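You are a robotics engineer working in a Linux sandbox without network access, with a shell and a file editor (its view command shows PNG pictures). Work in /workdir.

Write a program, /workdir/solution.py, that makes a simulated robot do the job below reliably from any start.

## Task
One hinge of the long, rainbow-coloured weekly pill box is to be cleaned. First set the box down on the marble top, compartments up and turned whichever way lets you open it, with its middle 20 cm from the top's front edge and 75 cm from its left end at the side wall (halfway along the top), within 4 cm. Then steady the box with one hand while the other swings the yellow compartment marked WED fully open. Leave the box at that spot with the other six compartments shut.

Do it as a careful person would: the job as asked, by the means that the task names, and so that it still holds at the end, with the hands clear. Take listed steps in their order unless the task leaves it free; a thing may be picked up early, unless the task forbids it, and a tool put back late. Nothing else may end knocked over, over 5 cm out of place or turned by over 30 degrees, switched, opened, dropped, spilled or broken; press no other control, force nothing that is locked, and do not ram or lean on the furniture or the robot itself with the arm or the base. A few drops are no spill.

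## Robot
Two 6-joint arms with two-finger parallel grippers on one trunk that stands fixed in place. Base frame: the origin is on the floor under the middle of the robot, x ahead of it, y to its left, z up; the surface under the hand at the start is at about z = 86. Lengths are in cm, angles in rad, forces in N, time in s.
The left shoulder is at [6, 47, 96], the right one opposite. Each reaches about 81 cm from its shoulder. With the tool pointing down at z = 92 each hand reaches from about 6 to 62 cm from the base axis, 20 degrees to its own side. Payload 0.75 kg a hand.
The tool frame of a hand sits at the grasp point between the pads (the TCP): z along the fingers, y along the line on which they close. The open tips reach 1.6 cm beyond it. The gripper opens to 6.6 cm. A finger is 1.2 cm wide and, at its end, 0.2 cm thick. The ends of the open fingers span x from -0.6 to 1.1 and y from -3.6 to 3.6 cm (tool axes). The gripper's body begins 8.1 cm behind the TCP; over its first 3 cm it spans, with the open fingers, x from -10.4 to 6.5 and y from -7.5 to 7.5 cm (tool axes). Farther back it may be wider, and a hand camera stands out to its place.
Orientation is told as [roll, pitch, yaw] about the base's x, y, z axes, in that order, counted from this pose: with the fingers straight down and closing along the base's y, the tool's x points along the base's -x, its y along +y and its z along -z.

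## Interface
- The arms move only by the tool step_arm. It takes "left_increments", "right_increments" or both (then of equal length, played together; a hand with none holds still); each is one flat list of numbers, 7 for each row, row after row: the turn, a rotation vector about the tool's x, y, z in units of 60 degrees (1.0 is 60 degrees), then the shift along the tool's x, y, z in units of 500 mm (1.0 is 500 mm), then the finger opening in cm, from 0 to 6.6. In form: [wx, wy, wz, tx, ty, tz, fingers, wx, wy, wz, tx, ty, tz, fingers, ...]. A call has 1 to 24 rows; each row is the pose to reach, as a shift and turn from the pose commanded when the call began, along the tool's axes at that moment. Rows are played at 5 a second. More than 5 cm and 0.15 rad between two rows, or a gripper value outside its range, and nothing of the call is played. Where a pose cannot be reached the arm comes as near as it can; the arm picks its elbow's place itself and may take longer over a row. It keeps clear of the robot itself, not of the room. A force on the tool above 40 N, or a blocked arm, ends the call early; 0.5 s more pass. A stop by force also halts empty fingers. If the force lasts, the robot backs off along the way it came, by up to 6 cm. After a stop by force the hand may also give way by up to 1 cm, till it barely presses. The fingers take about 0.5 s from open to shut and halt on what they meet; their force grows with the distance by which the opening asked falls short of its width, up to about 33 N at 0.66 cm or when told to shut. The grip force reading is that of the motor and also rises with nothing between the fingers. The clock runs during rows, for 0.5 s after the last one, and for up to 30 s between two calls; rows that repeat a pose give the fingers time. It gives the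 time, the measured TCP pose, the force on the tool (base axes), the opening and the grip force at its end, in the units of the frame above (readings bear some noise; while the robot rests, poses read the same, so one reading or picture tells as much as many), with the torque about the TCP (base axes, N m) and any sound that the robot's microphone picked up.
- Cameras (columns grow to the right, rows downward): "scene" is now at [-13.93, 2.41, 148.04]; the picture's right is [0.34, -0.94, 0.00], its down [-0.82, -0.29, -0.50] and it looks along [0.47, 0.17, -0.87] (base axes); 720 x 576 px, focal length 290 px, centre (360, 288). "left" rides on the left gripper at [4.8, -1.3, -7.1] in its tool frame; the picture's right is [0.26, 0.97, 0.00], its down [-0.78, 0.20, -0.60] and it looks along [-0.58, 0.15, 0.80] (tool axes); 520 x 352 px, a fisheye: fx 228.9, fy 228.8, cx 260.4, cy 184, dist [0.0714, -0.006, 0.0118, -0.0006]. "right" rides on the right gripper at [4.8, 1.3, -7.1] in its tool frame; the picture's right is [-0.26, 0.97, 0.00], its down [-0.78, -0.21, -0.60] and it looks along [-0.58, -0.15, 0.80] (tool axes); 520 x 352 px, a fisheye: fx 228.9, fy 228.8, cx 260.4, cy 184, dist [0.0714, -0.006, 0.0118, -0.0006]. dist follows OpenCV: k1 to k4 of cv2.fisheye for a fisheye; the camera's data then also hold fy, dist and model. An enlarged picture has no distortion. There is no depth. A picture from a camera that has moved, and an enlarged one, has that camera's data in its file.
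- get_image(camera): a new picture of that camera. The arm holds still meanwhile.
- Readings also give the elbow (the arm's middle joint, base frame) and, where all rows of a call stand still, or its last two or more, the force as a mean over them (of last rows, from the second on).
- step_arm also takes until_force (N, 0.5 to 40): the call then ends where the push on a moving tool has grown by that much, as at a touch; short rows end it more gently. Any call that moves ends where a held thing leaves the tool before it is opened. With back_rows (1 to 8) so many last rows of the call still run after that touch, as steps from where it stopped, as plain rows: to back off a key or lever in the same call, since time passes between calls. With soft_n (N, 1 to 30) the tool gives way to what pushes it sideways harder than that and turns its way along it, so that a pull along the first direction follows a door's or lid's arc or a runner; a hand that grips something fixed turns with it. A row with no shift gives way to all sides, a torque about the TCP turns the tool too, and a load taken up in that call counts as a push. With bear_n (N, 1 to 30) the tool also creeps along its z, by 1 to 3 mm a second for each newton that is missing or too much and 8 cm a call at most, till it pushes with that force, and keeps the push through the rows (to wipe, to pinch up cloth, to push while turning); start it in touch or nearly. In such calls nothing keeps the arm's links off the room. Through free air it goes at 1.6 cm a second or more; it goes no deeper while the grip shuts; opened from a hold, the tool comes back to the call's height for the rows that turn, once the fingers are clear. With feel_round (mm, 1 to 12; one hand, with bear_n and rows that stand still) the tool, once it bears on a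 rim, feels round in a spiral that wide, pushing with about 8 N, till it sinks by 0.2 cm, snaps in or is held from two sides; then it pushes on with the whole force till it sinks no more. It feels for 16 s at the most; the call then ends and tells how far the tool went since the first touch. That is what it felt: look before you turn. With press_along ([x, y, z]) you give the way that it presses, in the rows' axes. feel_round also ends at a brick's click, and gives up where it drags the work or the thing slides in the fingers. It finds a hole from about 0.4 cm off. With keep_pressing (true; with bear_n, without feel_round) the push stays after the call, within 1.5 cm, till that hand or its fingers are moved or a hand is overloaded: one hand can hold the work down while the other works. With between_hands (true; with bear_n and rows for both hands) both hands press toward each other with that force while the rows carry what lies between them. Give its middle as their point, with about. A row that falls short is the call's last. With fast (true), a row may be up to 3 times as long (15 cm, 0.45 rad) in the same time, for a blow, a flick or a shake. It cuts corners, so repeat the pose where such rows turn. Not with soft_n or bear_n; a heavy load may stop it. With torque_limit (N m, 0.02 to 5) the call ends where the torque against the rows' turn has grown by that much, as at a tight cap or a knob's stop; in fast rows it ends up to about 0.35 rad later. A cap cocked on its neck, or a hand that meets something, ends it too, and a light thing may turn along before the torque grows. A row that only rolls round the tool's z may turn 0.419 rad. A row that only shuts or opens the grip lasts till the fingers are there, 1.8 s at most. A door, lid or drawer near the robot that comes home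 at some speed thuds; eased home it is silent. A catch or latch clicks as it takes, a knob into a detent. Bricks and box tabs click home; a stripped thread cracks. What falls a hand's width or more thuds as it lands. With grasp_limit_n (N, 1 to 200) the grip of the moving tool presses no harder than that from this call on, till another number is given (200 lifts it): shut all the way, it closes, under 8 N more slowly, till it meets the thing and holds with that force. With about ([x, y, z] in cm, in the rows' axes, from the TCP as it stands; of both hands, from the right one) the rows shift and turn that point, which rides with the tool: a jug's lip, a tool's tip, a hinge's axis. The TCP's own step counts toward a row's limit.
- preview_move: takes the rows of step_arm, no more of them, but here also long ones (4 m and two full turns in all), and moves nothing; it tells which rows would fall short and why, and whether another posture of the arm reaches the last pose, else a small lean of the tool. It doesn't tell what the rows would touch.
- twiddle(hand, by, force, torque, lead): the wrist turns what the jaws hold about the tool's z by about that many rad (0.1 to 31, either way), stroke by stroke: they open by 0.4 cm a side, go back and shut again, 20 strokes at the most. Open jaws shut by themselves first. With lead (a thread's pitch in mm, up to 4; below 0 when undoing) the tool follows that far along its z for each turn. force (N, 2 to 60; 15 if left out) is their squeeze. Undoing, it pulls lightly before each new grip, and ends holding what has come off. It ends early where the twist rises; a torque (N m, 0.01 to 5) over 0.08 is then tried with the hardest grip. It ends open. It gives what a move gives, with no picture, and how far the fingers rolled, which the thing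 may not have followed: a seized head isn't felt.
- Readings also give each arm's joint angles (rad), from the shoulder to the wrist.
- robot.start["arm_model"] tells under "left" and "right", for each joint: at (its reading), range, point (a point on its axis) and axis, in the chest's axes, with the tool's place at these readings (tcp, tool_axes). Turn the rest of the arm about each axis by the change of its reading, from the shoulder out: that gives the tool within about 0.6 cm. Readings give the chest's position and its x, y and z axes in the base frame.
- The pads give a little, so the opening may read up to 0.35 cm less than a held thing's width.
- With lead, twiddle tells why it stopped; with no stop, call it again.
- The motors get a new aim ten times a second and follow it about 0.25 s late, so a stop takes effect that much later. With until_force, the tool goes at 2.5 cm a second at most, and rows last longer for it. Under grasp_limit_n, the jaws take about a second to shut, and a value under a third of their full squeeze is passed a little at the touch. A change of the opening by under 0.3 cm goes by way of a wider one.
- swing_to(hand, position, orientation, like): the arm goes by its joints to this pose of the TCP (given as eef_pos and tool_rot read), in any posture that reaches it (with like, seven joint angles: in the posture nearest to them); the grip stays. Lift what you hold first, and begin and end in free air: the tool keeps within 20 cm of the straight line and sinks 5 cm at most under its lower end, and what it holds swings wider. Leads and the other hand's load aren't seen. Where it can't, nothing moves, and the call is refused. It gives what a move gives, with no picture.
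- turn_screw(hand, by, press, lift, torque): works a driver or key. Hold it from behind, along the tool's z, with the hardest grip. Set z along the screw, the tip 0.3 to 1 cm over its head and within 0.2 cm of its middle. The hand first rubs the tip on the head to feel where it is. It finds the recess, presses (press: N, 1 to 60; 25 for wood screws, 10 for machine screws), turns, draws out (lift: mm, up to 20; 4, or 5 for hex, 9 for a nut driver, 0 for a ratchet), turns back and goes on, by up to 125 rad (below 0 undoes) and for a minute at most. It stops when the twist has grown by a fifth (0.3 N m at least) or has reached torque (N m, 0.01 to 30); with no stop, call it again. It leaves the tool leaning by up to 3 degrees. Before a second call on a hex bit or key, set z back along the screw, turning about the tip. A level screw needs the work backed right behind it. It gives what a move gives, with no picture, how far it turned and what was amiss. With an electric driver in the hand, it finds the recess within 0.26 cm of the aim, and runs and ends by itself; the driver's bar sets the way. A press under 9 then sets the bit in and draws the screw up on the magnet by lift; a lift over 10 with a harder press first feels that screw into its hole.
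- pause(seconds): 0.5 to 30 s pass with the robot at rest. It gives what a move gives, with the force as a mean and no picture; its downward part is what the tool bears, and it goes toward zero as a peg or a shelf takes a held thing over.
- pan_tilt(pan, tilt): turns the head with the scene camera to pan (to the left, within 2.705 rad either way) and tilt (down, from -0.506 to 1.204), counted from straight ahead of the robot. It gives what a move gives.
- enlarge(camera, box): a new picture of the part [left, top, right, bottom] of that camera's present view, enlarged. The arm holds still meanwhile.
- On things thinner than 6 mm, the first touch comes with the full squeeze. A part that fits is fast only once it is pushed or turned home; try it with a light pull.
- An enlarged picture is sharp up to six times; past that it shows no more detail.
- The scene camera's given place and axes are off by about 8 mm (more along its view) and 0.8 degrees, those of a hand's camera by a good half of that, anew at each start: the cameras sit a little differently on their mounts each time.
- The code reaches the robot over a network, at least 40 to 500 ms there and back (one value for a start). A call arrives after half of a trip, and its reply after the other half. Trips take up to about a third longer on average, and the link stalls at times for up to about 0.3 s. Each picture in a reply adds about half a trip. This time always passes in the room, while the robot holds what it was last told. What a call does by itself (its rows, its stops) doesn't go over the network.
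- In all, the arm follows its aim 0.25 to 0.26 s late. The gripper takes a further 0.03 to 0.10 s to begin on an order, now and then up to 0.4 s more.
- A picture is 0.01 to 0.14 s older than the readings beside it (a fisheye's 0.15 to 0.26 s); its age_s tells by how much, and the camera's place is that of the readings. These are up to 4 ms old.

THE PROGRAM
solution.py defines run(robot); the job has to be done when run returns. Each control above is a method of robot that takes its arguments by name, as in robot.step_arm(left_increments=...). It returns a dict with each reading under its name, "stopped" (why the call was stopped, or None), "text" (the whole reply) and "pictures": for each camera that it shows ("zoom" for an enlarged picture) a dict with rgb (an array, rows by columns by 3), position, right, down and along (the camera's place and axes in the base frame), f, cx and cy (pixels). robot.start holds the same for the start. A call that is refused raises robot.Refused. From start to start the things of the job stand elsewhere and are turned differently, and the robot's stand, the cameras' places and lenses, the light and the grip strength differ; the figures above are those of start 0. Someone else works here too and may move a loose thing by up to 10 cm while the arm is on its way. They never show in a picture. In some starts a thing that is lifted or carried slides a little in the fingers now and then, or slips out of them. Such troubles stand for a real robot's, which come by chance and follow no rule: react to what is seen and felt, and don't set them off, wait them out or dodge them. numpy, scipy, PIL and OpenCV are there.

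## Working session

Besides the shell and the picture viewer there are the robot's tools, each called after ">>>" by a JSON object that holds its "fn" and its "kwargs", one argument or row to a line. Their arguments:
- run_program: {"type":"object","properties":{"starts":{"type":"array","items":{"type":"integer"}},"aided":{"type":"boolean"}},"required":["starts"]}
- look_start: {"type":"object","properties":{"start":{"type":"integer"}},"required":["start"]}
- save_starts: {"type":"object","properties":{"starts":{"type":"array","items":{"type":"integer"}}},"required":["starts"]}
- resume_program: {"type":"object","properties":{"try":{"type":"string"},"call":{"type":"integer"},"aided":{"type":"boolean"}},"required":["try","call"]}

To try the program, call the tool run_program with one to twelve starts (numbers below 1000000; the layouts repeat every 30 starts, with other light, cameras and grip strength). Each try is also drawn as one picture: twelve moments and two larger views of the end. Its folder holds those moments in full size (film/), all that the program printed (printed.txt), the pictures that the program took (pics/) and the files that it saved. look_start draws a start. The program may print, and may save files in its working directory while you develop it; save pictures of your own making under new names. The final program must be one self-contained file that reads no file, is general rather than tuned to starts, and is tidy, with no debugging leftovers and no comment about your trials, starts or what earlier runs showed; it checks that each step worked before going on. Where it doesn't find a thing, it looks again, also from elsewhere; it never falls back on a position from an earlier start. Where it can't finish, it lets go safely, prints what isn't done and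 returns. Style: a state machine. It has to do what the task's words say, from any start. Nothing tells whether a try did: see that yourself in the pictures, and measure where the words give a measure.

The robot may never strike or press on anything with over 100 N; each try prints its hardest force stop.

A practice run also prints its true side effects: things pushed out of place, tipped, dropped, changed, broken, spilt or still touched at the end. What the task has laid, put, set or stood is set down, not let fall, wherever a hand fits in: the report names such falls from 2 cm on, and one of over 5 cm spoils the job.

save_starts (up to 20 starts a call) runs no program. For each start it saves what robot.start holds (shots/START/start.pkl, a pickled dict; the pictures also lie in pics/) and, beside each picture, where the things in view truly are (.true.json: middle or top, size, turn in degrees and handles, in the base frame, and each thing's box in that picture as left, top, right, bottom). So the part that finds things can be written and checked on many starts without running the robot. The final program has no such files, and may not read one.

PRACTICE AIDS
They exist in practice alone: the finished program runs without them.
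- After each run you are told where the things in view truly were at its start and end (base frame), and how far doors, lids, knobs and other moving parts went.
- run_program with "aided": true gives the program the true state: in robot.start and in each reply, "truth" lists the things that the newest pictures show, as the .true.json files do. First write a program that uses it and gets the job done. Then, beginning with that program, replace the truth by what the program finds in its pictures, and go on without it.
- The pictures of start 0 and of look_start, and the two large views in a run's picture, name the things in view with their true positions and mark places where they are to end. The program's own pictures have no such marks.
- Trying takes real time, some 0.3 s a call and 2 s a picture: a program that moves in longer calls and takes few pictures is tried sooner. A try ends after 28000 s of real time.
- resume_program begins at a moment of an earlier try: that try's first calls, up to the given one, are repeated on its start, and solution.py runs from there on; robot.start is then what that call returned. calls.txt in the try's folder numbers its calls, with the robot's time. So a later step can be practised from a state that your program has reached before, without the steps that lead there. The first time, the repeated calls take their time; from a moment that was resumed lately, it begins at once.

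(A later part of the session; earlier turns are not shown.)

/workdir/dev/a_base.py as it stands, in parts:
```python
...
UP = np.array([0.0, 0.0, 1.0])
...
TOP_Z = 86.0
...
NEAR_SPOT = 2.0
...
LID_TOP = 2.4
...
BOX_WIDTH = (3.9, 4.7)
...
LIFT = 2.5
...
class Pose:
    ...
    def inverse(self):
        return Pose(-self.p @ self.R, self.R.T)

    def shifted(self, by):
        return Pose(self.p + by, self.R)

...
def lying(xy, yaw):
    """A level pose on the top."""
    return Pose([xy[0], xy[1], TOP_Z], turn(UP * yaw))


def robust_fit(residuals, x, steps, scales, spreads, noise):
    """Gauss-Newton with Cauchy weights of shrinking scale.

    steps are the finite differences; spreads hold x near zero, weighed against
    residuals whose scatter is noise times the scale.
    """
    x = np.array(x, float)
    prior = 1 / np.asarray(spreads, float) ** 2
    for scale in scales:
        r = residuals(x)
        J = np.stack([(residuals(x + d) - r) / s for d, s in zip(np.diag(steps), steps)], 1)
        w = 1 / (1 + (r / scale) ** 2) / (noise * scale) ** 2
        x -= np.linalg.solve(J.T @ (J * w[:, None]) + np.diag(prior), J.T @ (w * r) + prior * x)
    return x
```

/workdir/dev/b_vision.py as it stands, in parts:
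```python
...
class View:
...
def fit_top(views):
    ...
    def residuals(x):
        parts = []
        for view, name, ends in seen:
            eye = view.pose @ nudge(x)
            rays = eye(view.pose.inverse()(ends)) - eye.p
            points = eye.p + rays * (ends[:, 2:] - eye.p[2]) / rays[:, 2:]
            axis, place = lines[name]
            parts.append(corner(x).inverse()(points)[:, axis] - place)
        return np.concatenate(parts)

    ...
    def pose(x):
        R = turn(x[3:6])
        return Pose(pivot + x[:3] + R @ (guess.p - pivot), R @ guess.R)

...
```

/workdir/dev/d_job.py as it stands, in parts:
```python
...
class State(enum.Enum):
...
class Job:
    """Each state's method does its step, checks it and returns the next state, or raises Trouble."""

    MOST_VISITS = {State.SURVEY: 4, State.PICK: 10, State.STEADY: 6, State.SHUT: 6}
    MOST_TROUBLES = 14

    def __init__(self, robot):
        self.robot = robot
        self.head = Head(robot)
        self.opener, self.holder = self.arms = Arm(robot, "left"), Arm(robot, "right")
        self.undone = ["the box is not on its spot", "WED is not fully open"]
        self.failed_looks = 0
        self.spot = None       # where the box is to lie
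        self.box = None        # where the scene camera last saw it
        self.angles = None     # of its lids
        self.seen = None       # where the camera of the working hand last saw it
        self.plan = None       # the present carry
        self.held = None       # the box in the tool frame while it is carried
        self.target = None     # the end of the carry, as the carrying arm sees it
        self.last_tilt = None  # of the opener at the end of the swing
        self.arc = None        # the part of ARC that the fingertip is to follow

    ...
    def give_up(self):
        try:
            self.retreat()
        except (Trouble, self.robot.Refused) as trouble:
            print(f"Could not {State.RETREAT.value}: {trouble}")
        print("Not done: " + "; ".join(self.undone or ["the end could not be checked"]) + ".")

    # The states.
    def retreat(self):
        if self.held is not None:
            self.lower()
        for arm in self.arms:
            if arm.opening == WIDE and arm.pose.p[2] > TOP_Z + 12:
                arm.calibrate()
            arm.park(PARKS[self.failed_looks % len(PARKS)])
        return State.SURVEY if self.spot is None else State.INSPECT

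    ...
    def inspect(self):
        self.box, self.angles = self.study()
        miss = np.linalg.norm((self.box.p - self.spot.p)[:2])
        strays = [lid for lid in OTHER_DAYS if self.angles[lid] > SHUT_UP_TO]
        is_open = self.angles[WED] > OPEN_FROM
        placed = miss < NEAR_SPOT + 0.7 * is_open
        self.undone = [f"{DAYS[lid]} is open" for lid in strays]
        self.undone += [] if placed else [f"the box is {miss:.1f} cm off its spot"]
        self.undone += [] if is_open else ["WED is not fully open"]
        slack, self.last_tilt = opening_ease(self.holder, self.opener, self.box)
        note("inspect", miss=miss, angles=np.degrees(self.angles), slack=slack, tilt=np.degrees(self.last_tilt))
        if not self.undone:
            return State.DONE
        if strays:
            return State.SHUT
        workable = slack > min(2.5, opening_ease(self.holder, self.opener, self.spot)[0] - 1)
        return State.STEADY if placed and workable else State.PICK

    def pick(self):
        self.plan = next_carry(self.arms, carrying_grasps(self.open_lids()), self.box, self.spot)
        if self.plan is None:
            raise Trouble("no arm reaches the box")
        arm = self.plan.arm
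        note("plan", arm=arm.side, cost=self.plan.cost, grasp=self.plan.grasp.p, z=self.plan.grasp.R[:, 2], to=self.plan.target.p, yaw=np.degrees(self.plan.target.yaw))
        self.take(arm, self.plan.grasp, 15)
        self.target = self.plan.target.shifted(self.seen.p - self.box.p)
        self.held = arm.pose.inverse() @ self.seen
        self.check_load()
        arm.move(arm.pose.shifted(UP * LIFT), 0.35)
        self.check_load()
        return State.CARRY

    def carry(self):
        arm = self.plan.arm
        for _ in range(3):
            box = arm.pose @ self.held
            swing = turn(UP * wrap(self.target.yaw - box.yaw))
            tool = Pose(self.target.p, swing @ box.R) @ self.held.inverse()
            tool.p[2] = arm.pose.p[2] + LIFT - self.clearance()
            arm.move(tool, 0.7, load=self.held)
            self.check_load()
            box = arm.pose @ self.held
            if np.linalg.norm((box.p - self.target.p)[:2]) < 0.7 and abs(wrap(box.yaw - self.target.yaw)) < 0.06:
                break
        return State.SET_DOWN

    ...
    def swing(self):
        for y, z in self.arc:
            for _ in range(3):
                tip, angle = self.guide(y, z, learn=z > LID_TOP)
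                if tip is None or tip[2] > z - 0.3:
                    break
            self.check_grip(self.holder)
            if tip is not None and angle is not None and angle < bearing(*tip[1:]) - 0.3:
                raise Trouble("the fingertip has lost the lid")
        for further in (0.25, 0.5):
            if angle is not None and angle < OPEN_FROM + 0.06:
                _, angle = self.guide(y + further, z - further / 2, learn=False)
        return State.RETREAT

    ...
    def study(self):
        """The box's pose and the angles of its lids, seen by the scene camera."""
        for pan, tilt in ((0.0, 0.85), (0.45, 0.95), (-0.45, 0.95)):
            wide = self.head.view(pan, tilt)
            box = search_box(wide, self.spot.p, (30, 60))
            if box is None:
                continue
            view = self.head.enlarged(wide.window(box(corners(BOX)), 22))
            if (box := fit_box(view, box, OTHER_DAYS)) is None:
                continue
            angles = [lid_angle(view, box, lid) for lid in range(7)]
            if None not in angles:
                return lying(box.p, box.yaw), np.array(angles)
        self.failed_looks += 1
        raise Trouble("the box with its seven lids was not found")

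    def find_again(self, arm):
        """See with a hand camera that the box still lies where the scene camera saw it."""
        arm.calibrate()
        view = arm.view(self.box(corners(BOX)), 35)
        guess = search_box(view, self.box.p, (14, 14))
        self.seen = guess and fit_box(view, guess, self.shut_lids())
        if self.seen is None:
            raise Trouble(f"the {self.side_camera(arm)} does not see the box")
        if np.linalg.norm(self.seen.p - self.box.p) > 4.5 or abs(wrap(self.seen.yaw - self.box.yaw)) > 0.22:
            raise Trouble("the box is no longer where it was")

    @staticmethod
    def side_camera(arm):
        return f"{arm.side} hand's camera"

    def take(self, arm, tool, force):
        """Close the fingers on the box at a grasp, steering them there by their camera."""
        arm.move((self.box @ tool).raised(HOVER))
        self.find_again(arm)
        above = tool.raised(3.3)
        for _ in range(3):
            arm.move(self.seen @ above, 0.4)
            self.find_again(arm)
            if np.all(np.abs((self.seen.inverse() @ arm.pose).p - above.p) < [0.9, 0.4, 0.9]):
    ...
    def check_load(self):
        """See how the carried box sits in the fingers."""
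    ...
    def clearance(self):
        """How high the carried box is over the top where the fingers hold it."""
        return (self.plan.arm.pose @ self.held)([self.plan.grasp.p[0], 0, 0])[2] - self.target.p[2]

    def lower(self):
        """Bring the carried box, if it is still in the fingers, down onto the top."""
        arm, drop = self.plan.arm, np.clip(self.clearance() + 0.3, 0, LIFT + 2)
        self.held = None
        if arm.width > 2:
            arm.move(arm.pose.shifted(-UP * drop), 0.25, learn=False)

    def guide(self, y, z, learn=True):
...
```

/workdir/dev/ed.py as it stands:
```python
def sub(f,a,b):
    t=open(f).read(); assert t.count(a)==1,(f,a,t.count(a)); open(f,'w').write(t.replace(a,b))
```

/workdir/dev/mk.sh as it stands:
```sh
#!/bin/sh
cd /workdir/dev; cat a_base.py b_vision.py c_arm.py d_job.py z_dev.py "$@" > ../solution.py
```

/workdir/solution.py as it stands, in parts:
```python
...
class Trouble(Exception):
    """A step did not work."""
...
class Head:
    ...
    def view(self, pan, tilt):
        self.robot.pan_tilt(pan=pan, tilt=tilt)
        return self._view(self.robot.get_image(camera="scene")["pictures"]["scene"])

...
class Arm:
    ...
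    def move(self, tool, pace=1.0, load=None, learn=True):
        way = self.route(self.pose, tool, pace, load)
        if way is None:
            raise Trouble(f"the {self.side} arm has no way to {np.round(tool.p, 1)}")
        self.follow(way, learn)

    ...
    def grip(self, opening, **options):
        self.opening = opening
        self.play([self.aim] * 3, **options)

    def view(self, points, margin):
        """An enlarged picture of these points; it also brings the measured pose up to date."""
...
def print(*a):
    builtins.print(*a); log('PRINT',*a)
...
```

```bash
cd /workdir/dev; python3 - <<'E'
from ed import sub
f='d_job.py'
sub(f,'''State.PICK: 10, State.STEADY: 6, State.SHUT: 6}
    MOST_TROUBLES = 14''','''State.PICK: 16, State.STEADY: 8, State.SHUT: 6}
    MOST_TROUBLES = 20''')
sub(f,'''        self.undone = ["the box is not on its spot", "WED is not fully open"]
''','''        self.undone = ["the box is not set down on its spot", "WED is not fully open"]
''')
sub(f,'''        self.last_tilt = None  # of''','''        self.laid = False      # whether the last carry ended with the box set down
        self.last_tilt = None  # of''')
sub(f,'''        try:
            self.retreat()
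        except (Trouble, self.robot.Refused) as trouble:
            print(f"Could not {State.RETREAT.value}: {trouble}")
''','''        for _ in range(3):
            try:
                self.retreat()
                break
            except (Trouble, self.robot.Refused) as trouble:
                print(f"Could not {State.RETREAT.value}: {trouble}")
''')
sub(f,'''        if self.held is not None:
            self.lower()
''','''        if self.held is not None:
            self.plan.arm.grip(0)
            self.lower()
''')
sub(f,'''        placed = miss < NEAR_SPOT + 0.7 * is_open
''','''        placed = self.laid and miss < NEAR_SPOT + 0.7 * is_open
''')
sub(f,'''[f"the box is {miss:.1f} cm off its spot"]''','''[f"the box is not set down on its spot ({miss:.1f} cm off)"]''')
sub(f,'''        self.held = arm.pose.inverse() @ self.seen
        self.check_load()
''','''        self.held, self.laid = arm.pose.inverse() @ self.seen, False
        self.check_load()
''')
sub(f,'''        self.lower()
        return State.RETREAT

    def steady''','''        self.laid = self.lower()
        if not self.laid:
            raise Trouble("the fingers did not bring the box to rest on the top")
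        return State.RETREAT

    def steady''')
sub(f,'''        """Bring the carried box, if it is still in the fingers, down onto the top."""
        arm, drop = self.plan.arm, np.clip(self.clearance() + 0.3, 0, LIFT + 2)
        self.held = None
        if arm.width > 2:
            arm.move(arm.pose.shifted(-UP * drop), 0.25, learn=False)
''','''        """Bring the carried box down; whether it was still in the fingers and the top stopped it."""
        arm = self.plan.arm
        goal = arm.pose.shifted(-UP * np.clip(self.clearance() + 0.3, 0, LIFT + 2))
        self.held = None
        for _ in range(4):
            if arm.width < BOX_WIDTH[0] / 2:
                break
            arm.move(goal, 0.25, learn=False)
            if arm.pose.p[2] > goal.p[2] + 0.2:
                return True
            goal = goal.shifted(-UP * 0.4)
        return False
''')
sub(f,'''                return lying(box.p, box.yaw), np.array(angles)
''','''                return lying(level_hit(view.pose.p, box(UP * LID_TOP), TOP_Z + LID_TOP), box.yaw), np.array(angles)
''')
sub(f,'''f"the {self.side_camera(arm)} does not see the box"''','''f"the {arm.side} hand's camera does not see the box"''')
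sub(f,'''    @staticmethod
    def side_camera(arm):
        return f"{arm.side} hand's camera"

''','')
sub(f,'''        for y, z in self.arc:
            for _ in range(3):''','''        for y, z in self.arc:
            for _ in range(4):''')
sub('a_base.py','''def robust_fit(''','''def level_hit(eye, points, z):
    """Where the rays from an eye through points meet the level plane at z."""
    rays = points - eye
    return eye + rays * (z - eye[2]) / rays[..., 2:]


def robust_fit(''')
sub('b_vision.py','''            rays = eye(view.pose.inverse()(ends)) - eye.p
            points = eye.p + rays * (ends[:, 2:] - eye.p[2]) / rays[:, 2:]
''','''            points = level_hit(eye.p, eye(view.pose.inverse()(ends)), ends[0, 2])
''')
t=open(f).read()
import re
t=re.sub(r'(?<![\w.])hook\(([^s])',r'hooking(\1',t)
open(f,'w').write(t)
E
grep -n "hook" d_job.py; sh mk.sh; python3 -m pyflakes ../solution.py 2>&1 | head
```

```text
15:def hooking(y, z, last_tilt):
36:    return max((min(steadying, *(opener.slack(box @ hooking(y, z, tilt)) for y, z in ((-6, 7), *ARC[::3], ARC[-1]))),
233:    def hook(self):
235:        arm.move(self.box @ hooking(-6, 7, self.last_tilt))
372:        arm.move(self.seen @ hooking(y, z, self.last_tilt), 0.3, learn=learn)
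python3.13: No module named pyflakes
```

>>> {"fn": "run_program", "kwargs": {
  "starts": [10,11,12,13,14,16,17,18,19],
  "aided": false
}}

```text
start 10: the program ran to its end; ended at 132 s after 71 calls; force stops 0; side effects: none; picture: runs/014_start10/film.png
truly, at the start (base frame, cm): pill box middle [38.4, 1.4, 87.1], turned -135.0 degrees; marble top top [58.5, -10.0, 86.0], turned -90.0 degrees; flip middle [40.2, 3.3, 88.4], turned to -0.0 degrees (shut 0.0, open 125.0); flip middle [32.9, -4.1, 88.4], turned to -0.0 degrees (shut 0.0, open 125.0); flip middle [42.0, 5.2, 88.4], turned to -0.0 degrees (shut 0.0, open 125.0); flip middle [43.8, 7.0, 88.4], turned to -0.0 degrees (shut 0.0, open 125.0); flip middle [34.7, -2.2, 88.4], turned to -0.0 degrees (shut 0.0, open 125.0); flip middle [38.3, 1.5, 88.4], turned to -0.0 degrees (shut 0.0, open 125.0); flip middle [36.5, -0.4, 88.4], turned to -0.0 degrees (shut 0.0, open 125.0); sponge middle [57.0, -32.0, 87.6]; squeegee middle [62.0, 10.0, 87.2], turned -90.0 degrees; plastic cup middle [59.0, -45.0, 91.0], turned -90.0 degrees
truly, at the end (base frame, cm): pill box middle [42.5, -9.7, 87.1], turned -163.0 degrees; marble top top [58.5, -10.0, 86.0], turned -90.0 degrees; flip middle [46.0, -12.2, 90.1], turned to 125.0 degrees (shut 0.0, open 125.0); flip middle [35.0, -11.8, 88.4], turned to -0.0 degrees (shut 0.0, open 125.0); flip middle [37.5, -11.1, 88.4], turned to -0.0 degrees (shut 0.0, open 125.0); flip middle [40.0, -10.3, 88.4], turned to -0.0 degrees (shut 0.0, open 125.0); flip middle [42.5, -9.6, 88.4], turned to -0.0 degrees (shut 0.0, open 125.0); flip middle [47.5, -8.1, 88.4], turned to -0.0 degrees (shut 0.0, open 125.0); flip middle [50.0, -7.3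, 88.4], turned to -0.0 degrees (shut 0.0, open 125.0); sponge middle [57.0, -32.0, 87.6]; plastic cup middle [59.0, -45.0, 91.0], turned -90.0 degrees; top left drawer middle [47.6, 42.5, 69.3], slid to -0.0 (shut 0.0, open 42.0)
truly, parts that move: flip turns from 0 (shut) to 125 (open) degrees: -0 at the start, -0 to -0 on the way, -0 at the end; flip turns from 0 (shut) to 125 (open) degrees: -0 at the start, -0 to -0 on the way, -0 at the end; flip turns from 0 (shut) to 125 (open) degrees: -0 at the start, -0 to -0 on the way, -0 at the end; flip turns from 0 (shut) to 125 (open) degrees: -0 at the start, -0 to -0 on the way, -0 at the end; flip turns from 0 (shut) to 125 (open) degrees: -0 at the start, -0 to -0 on the way, -0 at the end; flip turns from 0 (shut) to 125 (open) degrees: -0 at the start, -0 to -0 on the way, -0 at the end; flip turns from 0 (shut) to 125 (open) degrees: -0 at the start, -0 to -0 on the way, -0 at the end; top left drawer slides from 0 (shut) to 420 (open) mm: -0 at the start, -0 to -0 on the way, -0 at the end
The box lies on its spot with WED fully open and the other lids shut.

start 11: the program ran to its end; ended at 184 s after 97 calls; force stops 0; side effects: none; picture: runs/014_start11/film.png
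truly, at the start (base frame, cm): pill box middle [39.2, 0.2, 87.1], turned -44.0 degrees; marble top top [58.5, -10.0, 86.0], turned -90.0 degrees; flip middle [37.3, 1.9, 88.4], turned to -0.0 degrees (shut 0.0, open 125.0); flip middle [33.5, 5.5, 88.4], turned to -0.0 degrees (shut 0.0, open 125.0); flip middle [35.4, 3.7, 88.4], turned to -0.0 degrees (shut 0.0, open 125.0); flip middle [39.1, 0.1, 88.4], turned to -0.0 degrees (shut 0.0, open 125.0); flip middle [42.9, -3.5, 88.4], turned to -0.0 degrees (shut 0.0, open 125.0); flip middle [41.0, -1.7, 88.4], turned to -0.0 degrees (shut 0.0, open 125.0); flip middle [44.8, -5.3, 88.4], turned to -0.0 degrees (shut 0.0, open 125.0); sponge middle [57.0, -32.0, 87.6]; squeegee middle [62.0, 10.0, 87.2], turned -90.0 degrees; plastic cup middle [59.0, -45.0, 91.0], turned -90.0 degrees
truly, at the end (base frame, cm): pill box middle [42.6, -9.6, 87.1], turned -169.0 degrees; marble top top [58.5, -10.0, 86.0], turned -90.0 degrees; flip middle [45.9, -12.4, 90.1], turned to 124.9 degrees (shut 0.0, open 125.0); flip middle [35.0, -11.0, 88.4], turned to -0.0 degrees (shut 0.0, open 125.0); flip middle [37.5, -10.5, 88.4], turned to -0.0 degrees (shut 0.0, open 125.0); flip middle [40.1, -10.0, 88.4], turned to -0.0 degrees (shut 0.0, open 125.0); flip middle [42.6, -9.5, 88.4], turned to -0.0 degrees (shut 0.0, open 125.0); flip middle [47.7, -8.4, 88.4], turned to -0.0 degrees (shut 0.0, open 125.0); flip middle [50.2, -7.9, 88.4], turned to -0.0 degrees (shut 0.0, open 125.0); sponge middle [57.0, -32.0, 87.6]; plastic cup middle [59.0, -45.0, 91.0], turned -90.0 degrees
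truly, parts that move: flip turns from 0 (shut) to 125 (open) degrees: -0 at the start, -0 to -0 on the way, -0 at the end; flip turns from 0 (shut) to 125 (open) degrees: -0 at the start, -0 to -0 on the way, -0 at the end; flip turns from 0 (shut) to 125 (open) degrees: -0 at the start, -0 to -0 on the way, -0 at the end; flip turns from 0 (shut) to 125 (open) degrees: -0 at the start, -0 to -0 on the way, -0 at the end; flip turns from 0 (shut) to 125 (open) degrees: -0 at the start, -0 to -0 on the way, -0 at the end; flip turns from 0 (shut) to 125 (open) degrees: -0 at the start, -0 to -0 on the way, -0 at the end; flip turns from 0 (shut) to 125 (open) degrees: -0 at the start, -0 to -0 on the way, -0 at the end; left cupboard door turns from 0 (shut) to 105 (open) degrees: 0 at the start, 0 to 0 on the way, 0 at the end
The box lies on its spot with WED fully open and the other lids shut.

start 12: the program ran to its end; ended at 133 s after 76 calls; force stops 0; side effects: none; picture: runs/014_start12/film.png
truly, at the start (base frame, cm): pill box middle [38.6, 5.6, 87.1], turned -151.0 degrees; marble top top [58.5, -10.0, 86.0], turned -90.0 degrees; flip middle [40.8, 7.0, 88.4], turned to -0.0 degrees (shut 0.0, open 125.0); flip middle [31.8, 1.8, 88.4], turned to -0.0 degrees (shut 0.0, open 125.0); flip middle [34.0, 3.1, 88.4], turned to -0.0 degrees (shut 0.0, open 125.0); flip middle [36.3, 4.4, 88.4], turned to -0.0 degrees (shut 0.0, open 125.0); flip middle [38.6, 5.7, 88.4], turned to -0.0 degrees (shut 0.0, open 125.0); flip middle [43.1, 8.2, 88.4], turned to -0.0 degrees (shut 0.0, open 125.0); flip middle [45.3, 9.5, 88.4], turned to -0.0 degrees (shut 0.0, open 125.0); sponge middle [57.0, -32.0, 87.6]; squeegee middle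 [62.0, 10.0, 87.2], turned -90.0 degrees; plastic cup middle [59.0, -45.0, 91.0], turned -90.0 degrees; toothbrush middle [74.5, -11.0, 86.8], turned -87.0 degrees
truly, at the end (base frame, cm): pill box middle [42.3, -9.7, 87.1], turned -164.0 degrees; marble top top [58.5, -10.0, 86.0], turned -90.0 degrees; flip middle [45.7, -12.3, 90.1], turned to 125.0 degrees (shut 0.0, open 125.0); flip middle [34.8, -11.8, 88.4], turned to -0.0 degrees (shut 0.0, open 125.0); flip middle [37.3, -11.1, 88.4], turned to -0.0 degrees (shut 0.0, open 125.0); flip middle [39.8, -10.4, 88.4], turned to -0.0 degrees (shut 0.0, open 125.0); flip middle [42.3, -9.6, 88.4], turned to -0.0 degrees (shut 0.0, open 125.0); flip middle [47.3, -8.2, 88.4], turned to -0.0 degrees (shut 0.0, open 125.0); flip middle [49.8, -7.5, 88.4], turned to -0.0 degrees (shut 0.0, open 125.0); sponge middle [57.0, -32.0, 87.6]; plastic cup middle [59.0, -45.0, 91.0], turned -90.0 degrees
truly, parts that move: flip turns from 0 (shut) to 125 (open) degrees: -0 at the start, -0 to -0 on the way, -0 at the end; flip turns from 0 (shut) to 125 (open) degrees: -0 at the start, -0 to -0 on the way, -0 at the end; flip turns from 0 (shut) to 125 (open) degrees: -0 at the start, -0 to -0 on the way, -0 at the end; flip turns from 0 (shut) to 125 (open) degrees: -0 at the start, -0 to -0 on the way, -0 at the end; flip turns from 0 (shut) to 125 (open) degrees: -0 at the start, -0 to -0 on the way, -0 at the end; flip turns from 0 (shut) to 125 (open) degrees: -0 at the start, -0 to -0 on the way, -0 at the end; flip turns from 0 (shut) to 125 (open) degrees: -0 at the start, -0 to -0 on the way, -0 at the end; top left drawer slides from 0 (shut) to 420 (open) mm: -0 at the start, -0 to -0 on the way, -0 at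 the end
The box lies on its spot with WED fully open and the other lids shut.

start 13: the program ran to its end; ended at 240 s after 115 calls; force stops 0; side effects: none; picture: runs/014_start13/film.png
truly, at the start (base frame, cm): pill box middle [40.4, 2.3, 87.1], turned -12.0 degrees; marble top top [58.5, -10.0, 86.0], turned -90.0 degrees; flip middle [37.8, 2.8, 88.4], turned to -0.0 degrees (shut 0.0, open 125.0); flip middle [32.8, 3.9, 88.4], turned to -0.0 degrees (shut 0.0, open 125.0); flip middle [35.3, 3.3, 88.4], turned to -0.0 degrees (shut 0.0, open 125.0); flip middle [40.4, 2.2, 88.4], turned to -0.0 degrees (shut 0.0, open 125.0); flip middle [42.9, 1.7, 88.4], turned to -0.0 degrees (shut 0.0, open 125.0); flip middle [45.5, 1.1, 88.4], turned to -0.0 degrees (shut 0.0, open 125.0); flip middle [48.0, 0.5, 88.4], turned to -0.0 degrees (shut 0.0, open 125.0); sponge middle [57.0, -32.0, 87.6]; squeegee middle [62.0, 10.0, 87.2], turned -90.0 degrees; plastic cup middle [59.0, -45.0, 91.0], turned -90.0 degrees; toothbrush middle [74.5, -11.0, 86.8], turned -87.0 degrees
truly, at the end (base frame, cm): pill box middle [42.7, -10.8, 87.1], turned -162.0 degrees; marble top top [58.5, -10.0, 86.0], turned -90.0 degrees; flip middle [46.2, -13.2, 90.1], turned to 124.9 degrees (shut 0.0, open 125.0); flip middle [35.2, -13.1, 88.4], turned to -0.0 degrees (shut 0.0, open 125.0); flip middle [37.7, -12.3, 88.4], turned to -0.0 degrees (shut 0.0, open 125.0); flip middle [40.2, -11.5, 88.4], turned to -0.0 degrees (shut 0.0, open 125.0); flip middle [42.6, -10.7, 88.4], turned to -0.0 degrees (shut 0.0, open 125.0); flip middle [47.6, -9.1, 88.4], turned to -0.0 degrees (shut 0.0, open 125.0); flip middle [50.1, -8.3, 88.4], turned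 to -0.0 degrees (shut 0.0, open 125.0); sponge middle [57.0, -32.0, 87.6]; plastic cup middle [59.0, -45.0, 91.0], turned -90.0 degrees; top left drawer middle [47.6, 42.5, 69.3], slid to -0.0 (shut 0.0, open 42.0)
truly, parts that move: flip turns from 0 (shut) to 125 (open) degrees: -0 at the start, -0 to -0 on the way, -0 at the end; flip turns from 0 (shut) to 125 (open) degrees: -0 at the start, -0 to -0 on the way, -0 at the end; flip turns from 0 (shut) to 125 (open) degrees: -0 at the start, -0 to -0 on the way, -0 at the end; flip turns from 0 (shut) to 125 (open) degrees: -0 at the start, -0 to -0 on the way, -0 at the end; flip turns from 0 (shut) to 125 (open) degrees: -0 at the start, -0 to -0 on the way, -0 at the end; flip turns from 0 (shut) to 125 (open) degrees: -0 at the start, -0 to -0 on the way, -0 at the end; flip turns from 0 (shut) to 125 (open) degrees: -0 at the start, -0 to -0 on the way, -0 at the end; top left drawer slides from 0 (shut) to 420 (open) mm: -0 at the start, -0 to -0 on the way, -0 at the end
Could not carry the box: the right arm was stopped: stopped in row 17 (right hand): the held thing left the tool; the commanded pose is now the measured one
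The box lies on its spot with WED fully open and the other lids shut.

start 14: the program ran to its end; ended at 137 s after 71 calls; force stops 0; side effects: none; picture: runs/014_start14/film.png
truly, at the start (base frame, cm): pill box middle [43.9, 3.4, 87.1], turned -118.0 degrees; marble top top [63.5, -10.0, 86.0], turned -90.0 degrees; flip middle [45.0, 5.7, 88.4], turned to -0.0 degrees (shut 0.0, open 125.0); flip middle [40.2, -3.5, 88.4], turned to -0.0 degrees (shut 0.0, open 125.0); flip middle [41.4, -1.2, 88.4], turned to -0.0 degrees (shut 0.0, open 125.0); flip middle [42.6, 1.1, 88.4], turned to -0.0 degrees (shut 0.0, open 125.0); flip middle [43.8, 3.4, 88.4], turned to -0.0 degrees (shut 0.0, open 125.0); flip middle [46.2, 8.0, 88.4], turned to -0.0 degrees (shut 0.0, open 125.0); flip middle [47.4, 10.4, 88.4], turned to -0.0 degrees (shut 0.0, open 125.0)
truly, at the end (base frame, cm): pill box middle [47.6, -9.5, 87.1], turned -124.0 degrees; marble top top [63.5, -10.0, 86.0], turned -90.0 degrees; flip middle [51.9, -9.3, 90.1], turned to 125.0 degrees (shut 0.0, open 125.0); flip middle [43.2, -16.0, 88.4], turned to -0.0 degrees (shut 0.0, open 125.0); flip middle [44.7, -13.8, 88.4], turned to -0.0 degrees (shut 0.0, open 125.0); flip middle [46.1, -11.7, 88.4], turned to -0.0 degrees (shut 0.0, open 125.0); flip middle [47.6, -9.5, 88.4], turned to -0.0 degrees (shut 0.0, open 125.0); flip middle [50.5, -5.2, 88.4], turned to -0.0 degrees (shut 0.0, open 125.0); flip middle [51.9, -3.0, 88.4], turned to -0.0 degrees (shut 0.0, open 125.0); sponge middle [62.0, -32.0, 87.6]; plastic cup middle [64.0, -45.0, 91.0], turned -90.0 degrees
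truly, parts that move: flip turns from 0 (shut) to 125 (open) degrees: -0 at the start, -0 to -0 on the way, -0 at the end; flip turns from 0 (shut) to 125 (open) degrees: -0 at the start, -0 to -0 on the way, -0 at the end; flip turns from 0 (shut) to 125 (open) degrees: -0 at the start, -0 to -0 on the way, -0 at the end; flip turns from 0 (shut) to 125 (open) degrees: -0 at the start, -0 to -0 on the way, -0 at the end; flip turns from 0 (shut) to 125 (open) degrees: -0 at the start, -0 to -0 on the way, -0 at the end; flip turns from 0 (shut) to 125 (open) degrees: -0 at the start, -0 to -0 on the way, -0 at the end; flip turns from 0 (shut) to 125 (open) degrees: -0 at the start, -0 to -0 on the way, -0 at the end; left cupboard door turns from 0 (shut) to 105 (open) degrees: 0 at the start, 0 to 0 on the way, 0 at the end
The box lies on its spot with WED fully open and the other lids shut.

start 16: the program ran to its end; ended at 152 s after 90 calls; force stops 0; side effects: none; picture: runs/014_start16/film.png
truly, at the start (base frame, cm): pill box middle [37.7, 8.8, 87.1], turned -124.0 degrees; marble top top [58.5, -10.0, 86.0], turned -90.0 degrees; flip middle [39.1, 11.0, 88.4], turned to -0.0 degrees (shut 0.0, open 125.0); flip middle [33.3, 2.4, 88.4], turned to -0.0 degrees (shut 0.0, open 125.0); flip middle [34.7, 4.5, 88.4], turned to -0.0 degrees (shut 0.0, open 125.0); flip middle [36.2, 6.7, 88.4], turned to -0.0 degrees (shut 0.0, open 125.0); flip middle [40.5, 13.2, 88.4], turned to -0.0 degrees (shut 0.0, open 125.0); flip middle [37.6, 8.9, 88.4], turned to -0.0 degrees (shut 0.0, open 125.0); flip middle [42.0, 15.3, 88.4], turned to -0.0 degrees (shut 0.0, open 125.0); sponge middle [57.0, -32.0, 87.6]; squeegee middle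 [62.0, 10.0, 87.2], turned -90.0 degrees; toothbrush middle [74.5, -11.0, 86.8], turned -87.0 degrees
truly, at the end (base frame, cm): pill box middle [42.7, -8.7, 87.1], turned -169.0 degrees; marble top top [58.5, -10.0, 86.0], turned -90.0 degrees; flip middle [45.9, -11.5, 90.1], turned to 125.0 degrees (shut 0.0, open 125.0); flip middle [35.1, -10.1, 88.4], turned to -0.0 degrees (shut 0.0, open 125.0); flip middle [37.6, -9.6, 88.4], turned to -0.0 degrees (shut 0.0, open 125.0); flip middle [40.2, -9.1, 88.4], turned to -0.0 degrees (shut 0.0, open 125.0); flip middle [42.7, -8.6, 88.4], turned to -0.0 degrees (shut 0.0, open 125.0); flip middle [47.8, -7.6, 88.4], turned to -0.0 degrees (shut 0.0, open 125.0); flip middle [50.4, -7.1, 88.4], turned to -0.0 degrees (shut 0.0, open 125.0); sponge middle [57.0, -32.0, 87.6]; plastic cup middle [59.0, -45.0, 91.0], turned -90.0 degrees; top left drawer middle [47.6, 42.5, 69.3], slid to -0.0 (shut 0.0, open 42.0)
truly, parts that move: flip turns from 0 (shut) to 125 (open) degrees: -0 at the start, -0 to -0 on the way, -0 at the end; flip turns from 0 (shut) to 125 (open) degrees: -0 at the start, -0 to -0 on the way, -0 at the end; flip turns from 0 (shut) to 125 (open) degrees: -0 at the start, -0 to -0 on the way, -0 at the end; flip turns from 0 (shut) to 125 (open) degrees: -0 at the start, -0 to -0 on the way, -0 at the end; flip turns from 0 (shut) to 125 (open) degrees: -0 at the start, -0 to -0 on the way, -0 at the end; flip turns from 0 (shut) to 125 (open) degrees: -0 at the start, -0 to -0 on the way, -0 at the end; flip turns from 0 (shut) to 125 (open) degrees: -0 at the start, -0 to -0 on the way, -0 at the end; top left drawer slides from 0 (shut) to 420 (open) mm: -0 at the start, -0 to -0 on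 the way, -0 at the end
Could not carry the box: the right arm was stopped: stopped in row 10 (right hand): the held thing left the tool; the commanded pose is now the measured one
The box lies on its spot with WED fully open and the other lids shut.

start 17: the program ran to its end; ended at 209 s after 95 calls; force stops 0; side effects: none; picture: runs/014_start17/film.png
truly, at the start (base frame, cm): pill box middle [37.4, 7.4, 87.1], turned 164.0 degrees; marble top top [58.5, -10.0, 86.0], turned -90.0 degrees; flip middle [39.9, 6.8, 88.4], turned to -0.0 degrees (shut 0.0, open 125.0); flip middle [37.4, 7.5, 88.4], turned to -0.0 degrees (shut 0.0, open 125.0); flip middle [42.4, 6.1, 88.4], turned to -0.0 degrees (shut 0.0, open 125.0); flip middle [34.9, 8.2, 88.4], turned to -0.0 degrees (shut 0.0, open 125.0); flip middle [29.9, 9.6, 88.4], turned to -0.0 degrees (shut 0.0, open 125.0); flip middle [44.9, 5.4, 88.4], turned to -0.0 degrees (shut 0.0, open 125.0); flip middle [32.4, 8.9, 88.4], turned to -0.0 degrees (shut 0.0, open 125.0); sponge middle [57.0, -32.0, 87.6]; squeegee middle [62.0, 10.0, 87.2], turned -90.0 degrees; toothbrush middle [74.5, -11.0, 86.8], turned -87.0 degrees
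truly, at the end (base frame, cm): pill box middle [43.0, -9.3, 87.1], turned -165.0 degrees; marble top top [58.5, -10.0, 86.0], turned -90.0 degrees; flip middle [46.3, -12.0, 90.1], turned to 124.9 degrees (shut 0.0, open 125.0); flip middle [35.4, -11.2, 88.4], turned to -0.0 degrees (shut 0.0, open 125.0); flip middle [37.9, -10.5, 88.4], turned to -0.0 degrees (shut 0.0, open 125.0); flip middle [40.4, -9.9, 88.4], turned to -0.0 degrees (shut 0.0, open 125.0); flip middle [42.9, -9.2, 88.4], turned to -0.0 degrees (shut 0.0, open 125.0); flip middle [48.0, -7.9, 88.4], turned to -0.0 degrees (shut 0.0, open 125.0); sponge middle [57.0, -32.0, 87.6]; flip middle [50.5, -7.2, 88.4], turned to -0.0 degrees (shut 0.0, open 125.0); plastic cup middle [59.0, -45.0, 91.0], turned -90.0 degrees
truly, parts that move: flip turns from 0 (shut) to 125 (open) degrees: -0 at the start, -0 to -0 on the way, -0 at the end; flip turns from 0 (shut) to 125 (open) degrees: -0 at the start, -0 to -0 on the way, -0 at the end; flip turns from 0 (shut) to 125 (open) degrees: -0 at the start, -0 to -0 on the way, -0 at the end; flip turns from 0 (shut) to 125 (open) degrees: -0 at the start, -0 to -0 on the way, -0 at the end; flip turns from 0 (shut) to 125 (open) degrees: -0 at the start, -0 to -0 on the way, -0 at the end; flip turns from 0 (shut) to 125 (open) degrees: -0 at the start, -0 to -0 on the way, -0 at the end; flip turns from 0 (shut) to 125 (open) degrees: -0 at the start, -0 to -0 on the way, -0 at the end; top left drawer slides from 0 (shut) to 420 (open) mm: -0 at the start, -0 to -0 on the way, -0 at the end
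The box lies on its spot with WED fully open and the other lids shut.

start 18: the program ran to its end; ended at 144 s after 73 calls; force stops 0; side effects: none; picture: runs/014_start18/film.png
truly, at the start (base frame, cm): pill box middle [38.6, 8.5, 87.1], turned -150.0 degrees; marble top top [58.5, -10.0, 86.0], turned -90.0 degrees; flip middle [40.8, 9.9, 88.4], turned to -0.0 degrees (shut 0.0, open 125.0); flip middle [36.3, 7.3, 88.4], turned to -0.0 degrees (shut 0.0, open 125.0); flip middle [38.6, 8.6, 88.4], turned to -0.0 degrees (shut 0.0, open 125.0); flip middle [34.1, 5.9, 88.4], turned to -0.0 degrees (shut 0.0, open 125.0); flip middle [31.8, 4.6, 88.4], turned to -0.0 degrees (shut 0.0, open 125.0); flip middle [43.0, 11.2, 88.4], turned to -0.0 degrees (shut 0.0, open 125.0); flip middle [45.3, 12.5, 88.4], turned to -0.0 degrees (shut 0.0, open 125.0); squeegee middle [62.0, 10.0, 87.2], turned -90.0 degrees; sponge middle [57.0, -32.0, 87.6]; toothbrush middle [74.5, -11.0, 86.8], turned -87.0 degrees
truly, at the end (base frame, cm): pill box middle [42.5, -9.4, 87.1], turned -165.0 degrees; marble top top [58.5, -10.0, 86.0], turned -90.0 degrees; flip middle [45.9, -12.0, 90.1], turned to 124.8 degrees (shut 0.0, open 125.0); flip middle [34.9, -11.4, 88.4], turned to -0.0 degrees (shut 0.0, open 125.0); flip middle [37.4, -10.7, 88.4], turned to -0.0 degrees (shut 0.0, open 125.0); flip middle [39.9, -10.0, 88.4], turned to -0.0 degrees (shut 0.0, open 125.0); flip middle [42.5, -9.3, 88.4], turned to -0.0 degrees (shut 0.0, open 125.0); flip middle [47.5, -7.9, 88.4], turned to -0.0 degrees (shut 0.0, open 125.0); flip middle [50.0, -7.2, 88.4], turned to -0.0 degrees (shut 0.0, open 125.0); sponge middle [57.0, -32.0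, 87.6]; plastic cup middle [59.0, -45.0, 91.0], turned -90.0 degrees
truly, parts that move: flip turns from 0 (shut) to 125 (open) degrees: -0 at the start, -0 to -0 on the way, -0 at the end; flip turns from 0 (shut) to 125 (open) degrees: -0 at the start, -0 to -0 on the way, -0 at the end; flip turns from 0 (shut) to 125 (open) degrees: -0 at the start, -0 to -0 on the way, -0 at the end; flip turns from 0 (shut) to 125 (open) degrees: -0 at the start, -0 to -0 on the way, -0 at the end; flip turns from 0 (shut) to 125 (open) degrees: -0 at the start, -0 to -0 on the way, -0 at the end; flip turns from 0 (shut) to 125 (open) degrees: -0 at the start, -0 to -0 on the way, -0 at the end; flip turns from 0 (shut) to 125 (open) degrees: -0 at the start, -0 to -0 on the way, -0 at the end; top left drawer slides from 0 (shut) to 420 (open) mm: -0 at the start, -0 to -0 on the way, -0 at the end
The box lies on its spot with WED fully open and the other lids shut.

start 19: the program ran to its end; ended at 269 s after 120 calls; force stops 0; side effects: none; picture: runs/014_start19/film.png
truly, at the start (base frame, cm): pill box middle [42.7, 6.1, 87.1], turned -25.0 degrees; marble top top [63.5, -10.0, 86.0], turned -90.0 degrees; flip middle [40.3, 7.1, 88.4], turned to -0.0 degrees (shut 0.0, open 125.0); flip middle [35.6, 9.3, 88.4], turned to -0.0 degrees (shut 0.0, open 125.0); flip middle [38.0, 8.2, 88.4], turned to -0.0 degrees (shut 0.0, open 125.0); flip middle [42.7, 6.0, 88.4], turned to -0.0 degrees (shut 0.0, open 125.0); flip middle [45.0, 4.9, 88.4], turned to -0.0 degrees (shut 0.0, open 125.0); flip middle [47.4, 3.8, 88.4], turned to -0.0 degrees (shut 0.0, open 125.0); flip middle [49.7, 2.7, 88.4], turned to -0.0 degrees (shut 0.0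, open 125.0); squeegee middle [67.0, 10.0, 87.2], turned -90.0 degrees; top left drawer middle [52.6, 42.5, 69.3], slid to -0.0 (shut 0.0, open 42.0)
truly, at the end (base frame, cm): pill box middle [47.7, -9.5, 87.1], turned -126.0 degrees; marble top top [63.5, -10.0, 86.0], turned -90.0 degrees; flip middle [52.0, -9.4, 90.1], turned to 125.0 degrees (shut 0.0, open 125.0); flip middle [43.0, -15.8, 88.4], turned to -0.0 degrees (shut 0.0, open 125.0); flip middle [44.6, -13.7, 88.4], turned to -0.0 degrees (shut 0.0, open 125.0); flip middle [46.1, -11.6, 88.4], turned to -0.0 degrees (shut 0.0, open 125.0); flip middle [47.6, -9.5, 88.4], turned to -0.0 degrees (shut 0.0, open 125.0); flip middle [50.7, -5.3, 88.4], turned to -0.0 degrees (shut 0.0, open 125.0); flip middle [52.2, -3.1, 88.4], turned to -0.0 degrees (shut 0.0, open 125.0); sponge middle [62.0, -32.0, 87.6]; plastic cup middle [64.0, -45.0, 91.0], turned -90.0 degrees
truly, parts that move: flip turns from 0 (shut) to 125 (open) degrees: -0 at the start, -0 to -0 on the way, -0 at the end; flip turns from 0 (shut) to 125 (open) degrees: -0 at the start, -0 to -0 on the way, -0 at the end; flip turns from 0 (shut) to 125 (open) degrees: -0 at the start, -0 to -0 on the way, -0 at the end; flip turns from 0 (shut) to 125 (open) degrees: -0 at the start, -0 to -0 on the way, -0 at the end; flip turns from 0 (shut) to 125 (open) degrees: -0 at the start, -0 to -0 on the way, -0 at the end; flip turns from 0 (shut) to 125 (open) degrees: -0 at the start, -0 to -0 on the way, -0 at the end; flip turns from 0 (shut) to 125 (open) degrees: -0 at the start, -0 to -0 on the way, -0 at the end; top left drawer slides from 0 (shut) to 420 (open) mm: -0 at the start, -0 to -0 on the way, -0 at the end
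The box lies on its spot with WED fully open and the other lids shut.
```

```bash
cd /workdir/dev; python3 summ.py 014
```

```text
start10 PI CA SE ST HO SWI | minshare [0.86, 0.86] Fmax 27 minslack 5.7 fing ['0.95', '0.98'] spot ['43.12', '-10.'] -163.0 last ('0.43', '128.') tipx 0.27 rise y [(-2.12), (-2.12), (-1.85)] clear 2.49 dj 0.0
start11 PI CA SE PI CA SE ST HO SWI | minshare [0.8, 0.85] Fmax 32 minslack 4.0 fing ['1.0', '1.0'] spot ['41.98', '-10.13'] -166.0 last ('0.59', '126.5') tipx 0.32 rise y [(-2.17), (-2.06), (-1.69)] clear 2.32 dj 0.0
start12 PI CA SE ST HO SWI | minshare [0.84, 0.85] Fmax 28 minslack 5.3 fing ['0.9', '1.0'] spot ['41.85', '-10.89'] -163.0 last ('0.17', '128.') tipx 0.38 rise y [(-2.16), (-1.9)] clear 2.59 dj 0.0
start13 PI CA SE PI CA PI CA SE ST HO SWI | minshare [0.79, 0.8] Fmax 33 minslack 2.4 fing ['1.0', '1.0'] spot ['42.36', '-10.65'] -163.0 last ('0.59', '126.5') tipx 0.31 rise y [(-2.18), (-2.19), (-2.18), (-2.14)] clear 2.71 dj 0.0
      PRINT Could not carry the box: the right arm was stopped: stopped in row 17 (right hand): the held thing left the tool; the commanded pose is now the measured one
start14 PI CA SE ST HO SWI | minshare [0.91, 0.91] Fmax 26 minslack 0.7 fing ['0.95', '0.98'] spot ['47.19', '-9.75'] -124.0 last ('0.55', '123.5') tipx 0.20 rise y [(-2.18), (-2.17), (-1.78)] clear 2.53 dj 0.0
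start16 PI CA PI CA SE ST HO SWI | minshare [0.83, 0.84] Fmax 29 minslack 5.1 fing ['0.95', '1.0'] spot ['42.22', '-9.33'] -166.0 last ('1.22', '126.5') tipx 0.17 rise y [(-2.16), (-1.81)] clear 2.3 dj 0.0
      PRINT Could not carry the box: the right arm was stopped: stopped in row 10 (right hand): the held thing left the tool; the commanded pose is now the measured one
start17 PI CA SE PI CA SE ST HO SWI | minshare [0.78, 0.78] Fmax 32 minslack 1.6 fing ['0.98', '0.98'] spot ['42.26', '-9.31'] -166.0 last ('0.97', '126.5') tipx 0.40 rise y [(-2.18), (-1.87)] clear 2.69 dj 0.0
start18 PI CA SE ST HO SWI | minshare [0.87, 0.88] Fmax 26 minslack 4.9 fing ['1.0', '1.0'] spot ['42.26', '-10.34'] -163.0 last ('0.27', '126.5') tipx 0.24 rise y [(-2.15), (-2.15), (-2.04)] clear 2.48 dj 0.0
start19 PI CA SE PI CA SE ST HO SWI ST HO SWI | minshare [0.82, 0.83] Fmax 30 minslack 1.9 fing ['0.98', '0.98'] spot ['47.09', '-10.7'] -127.0 last ('0.58', '120.5') tipx 0.28 rise y [(-1.98)] clear 2.37 dj 0.0
```

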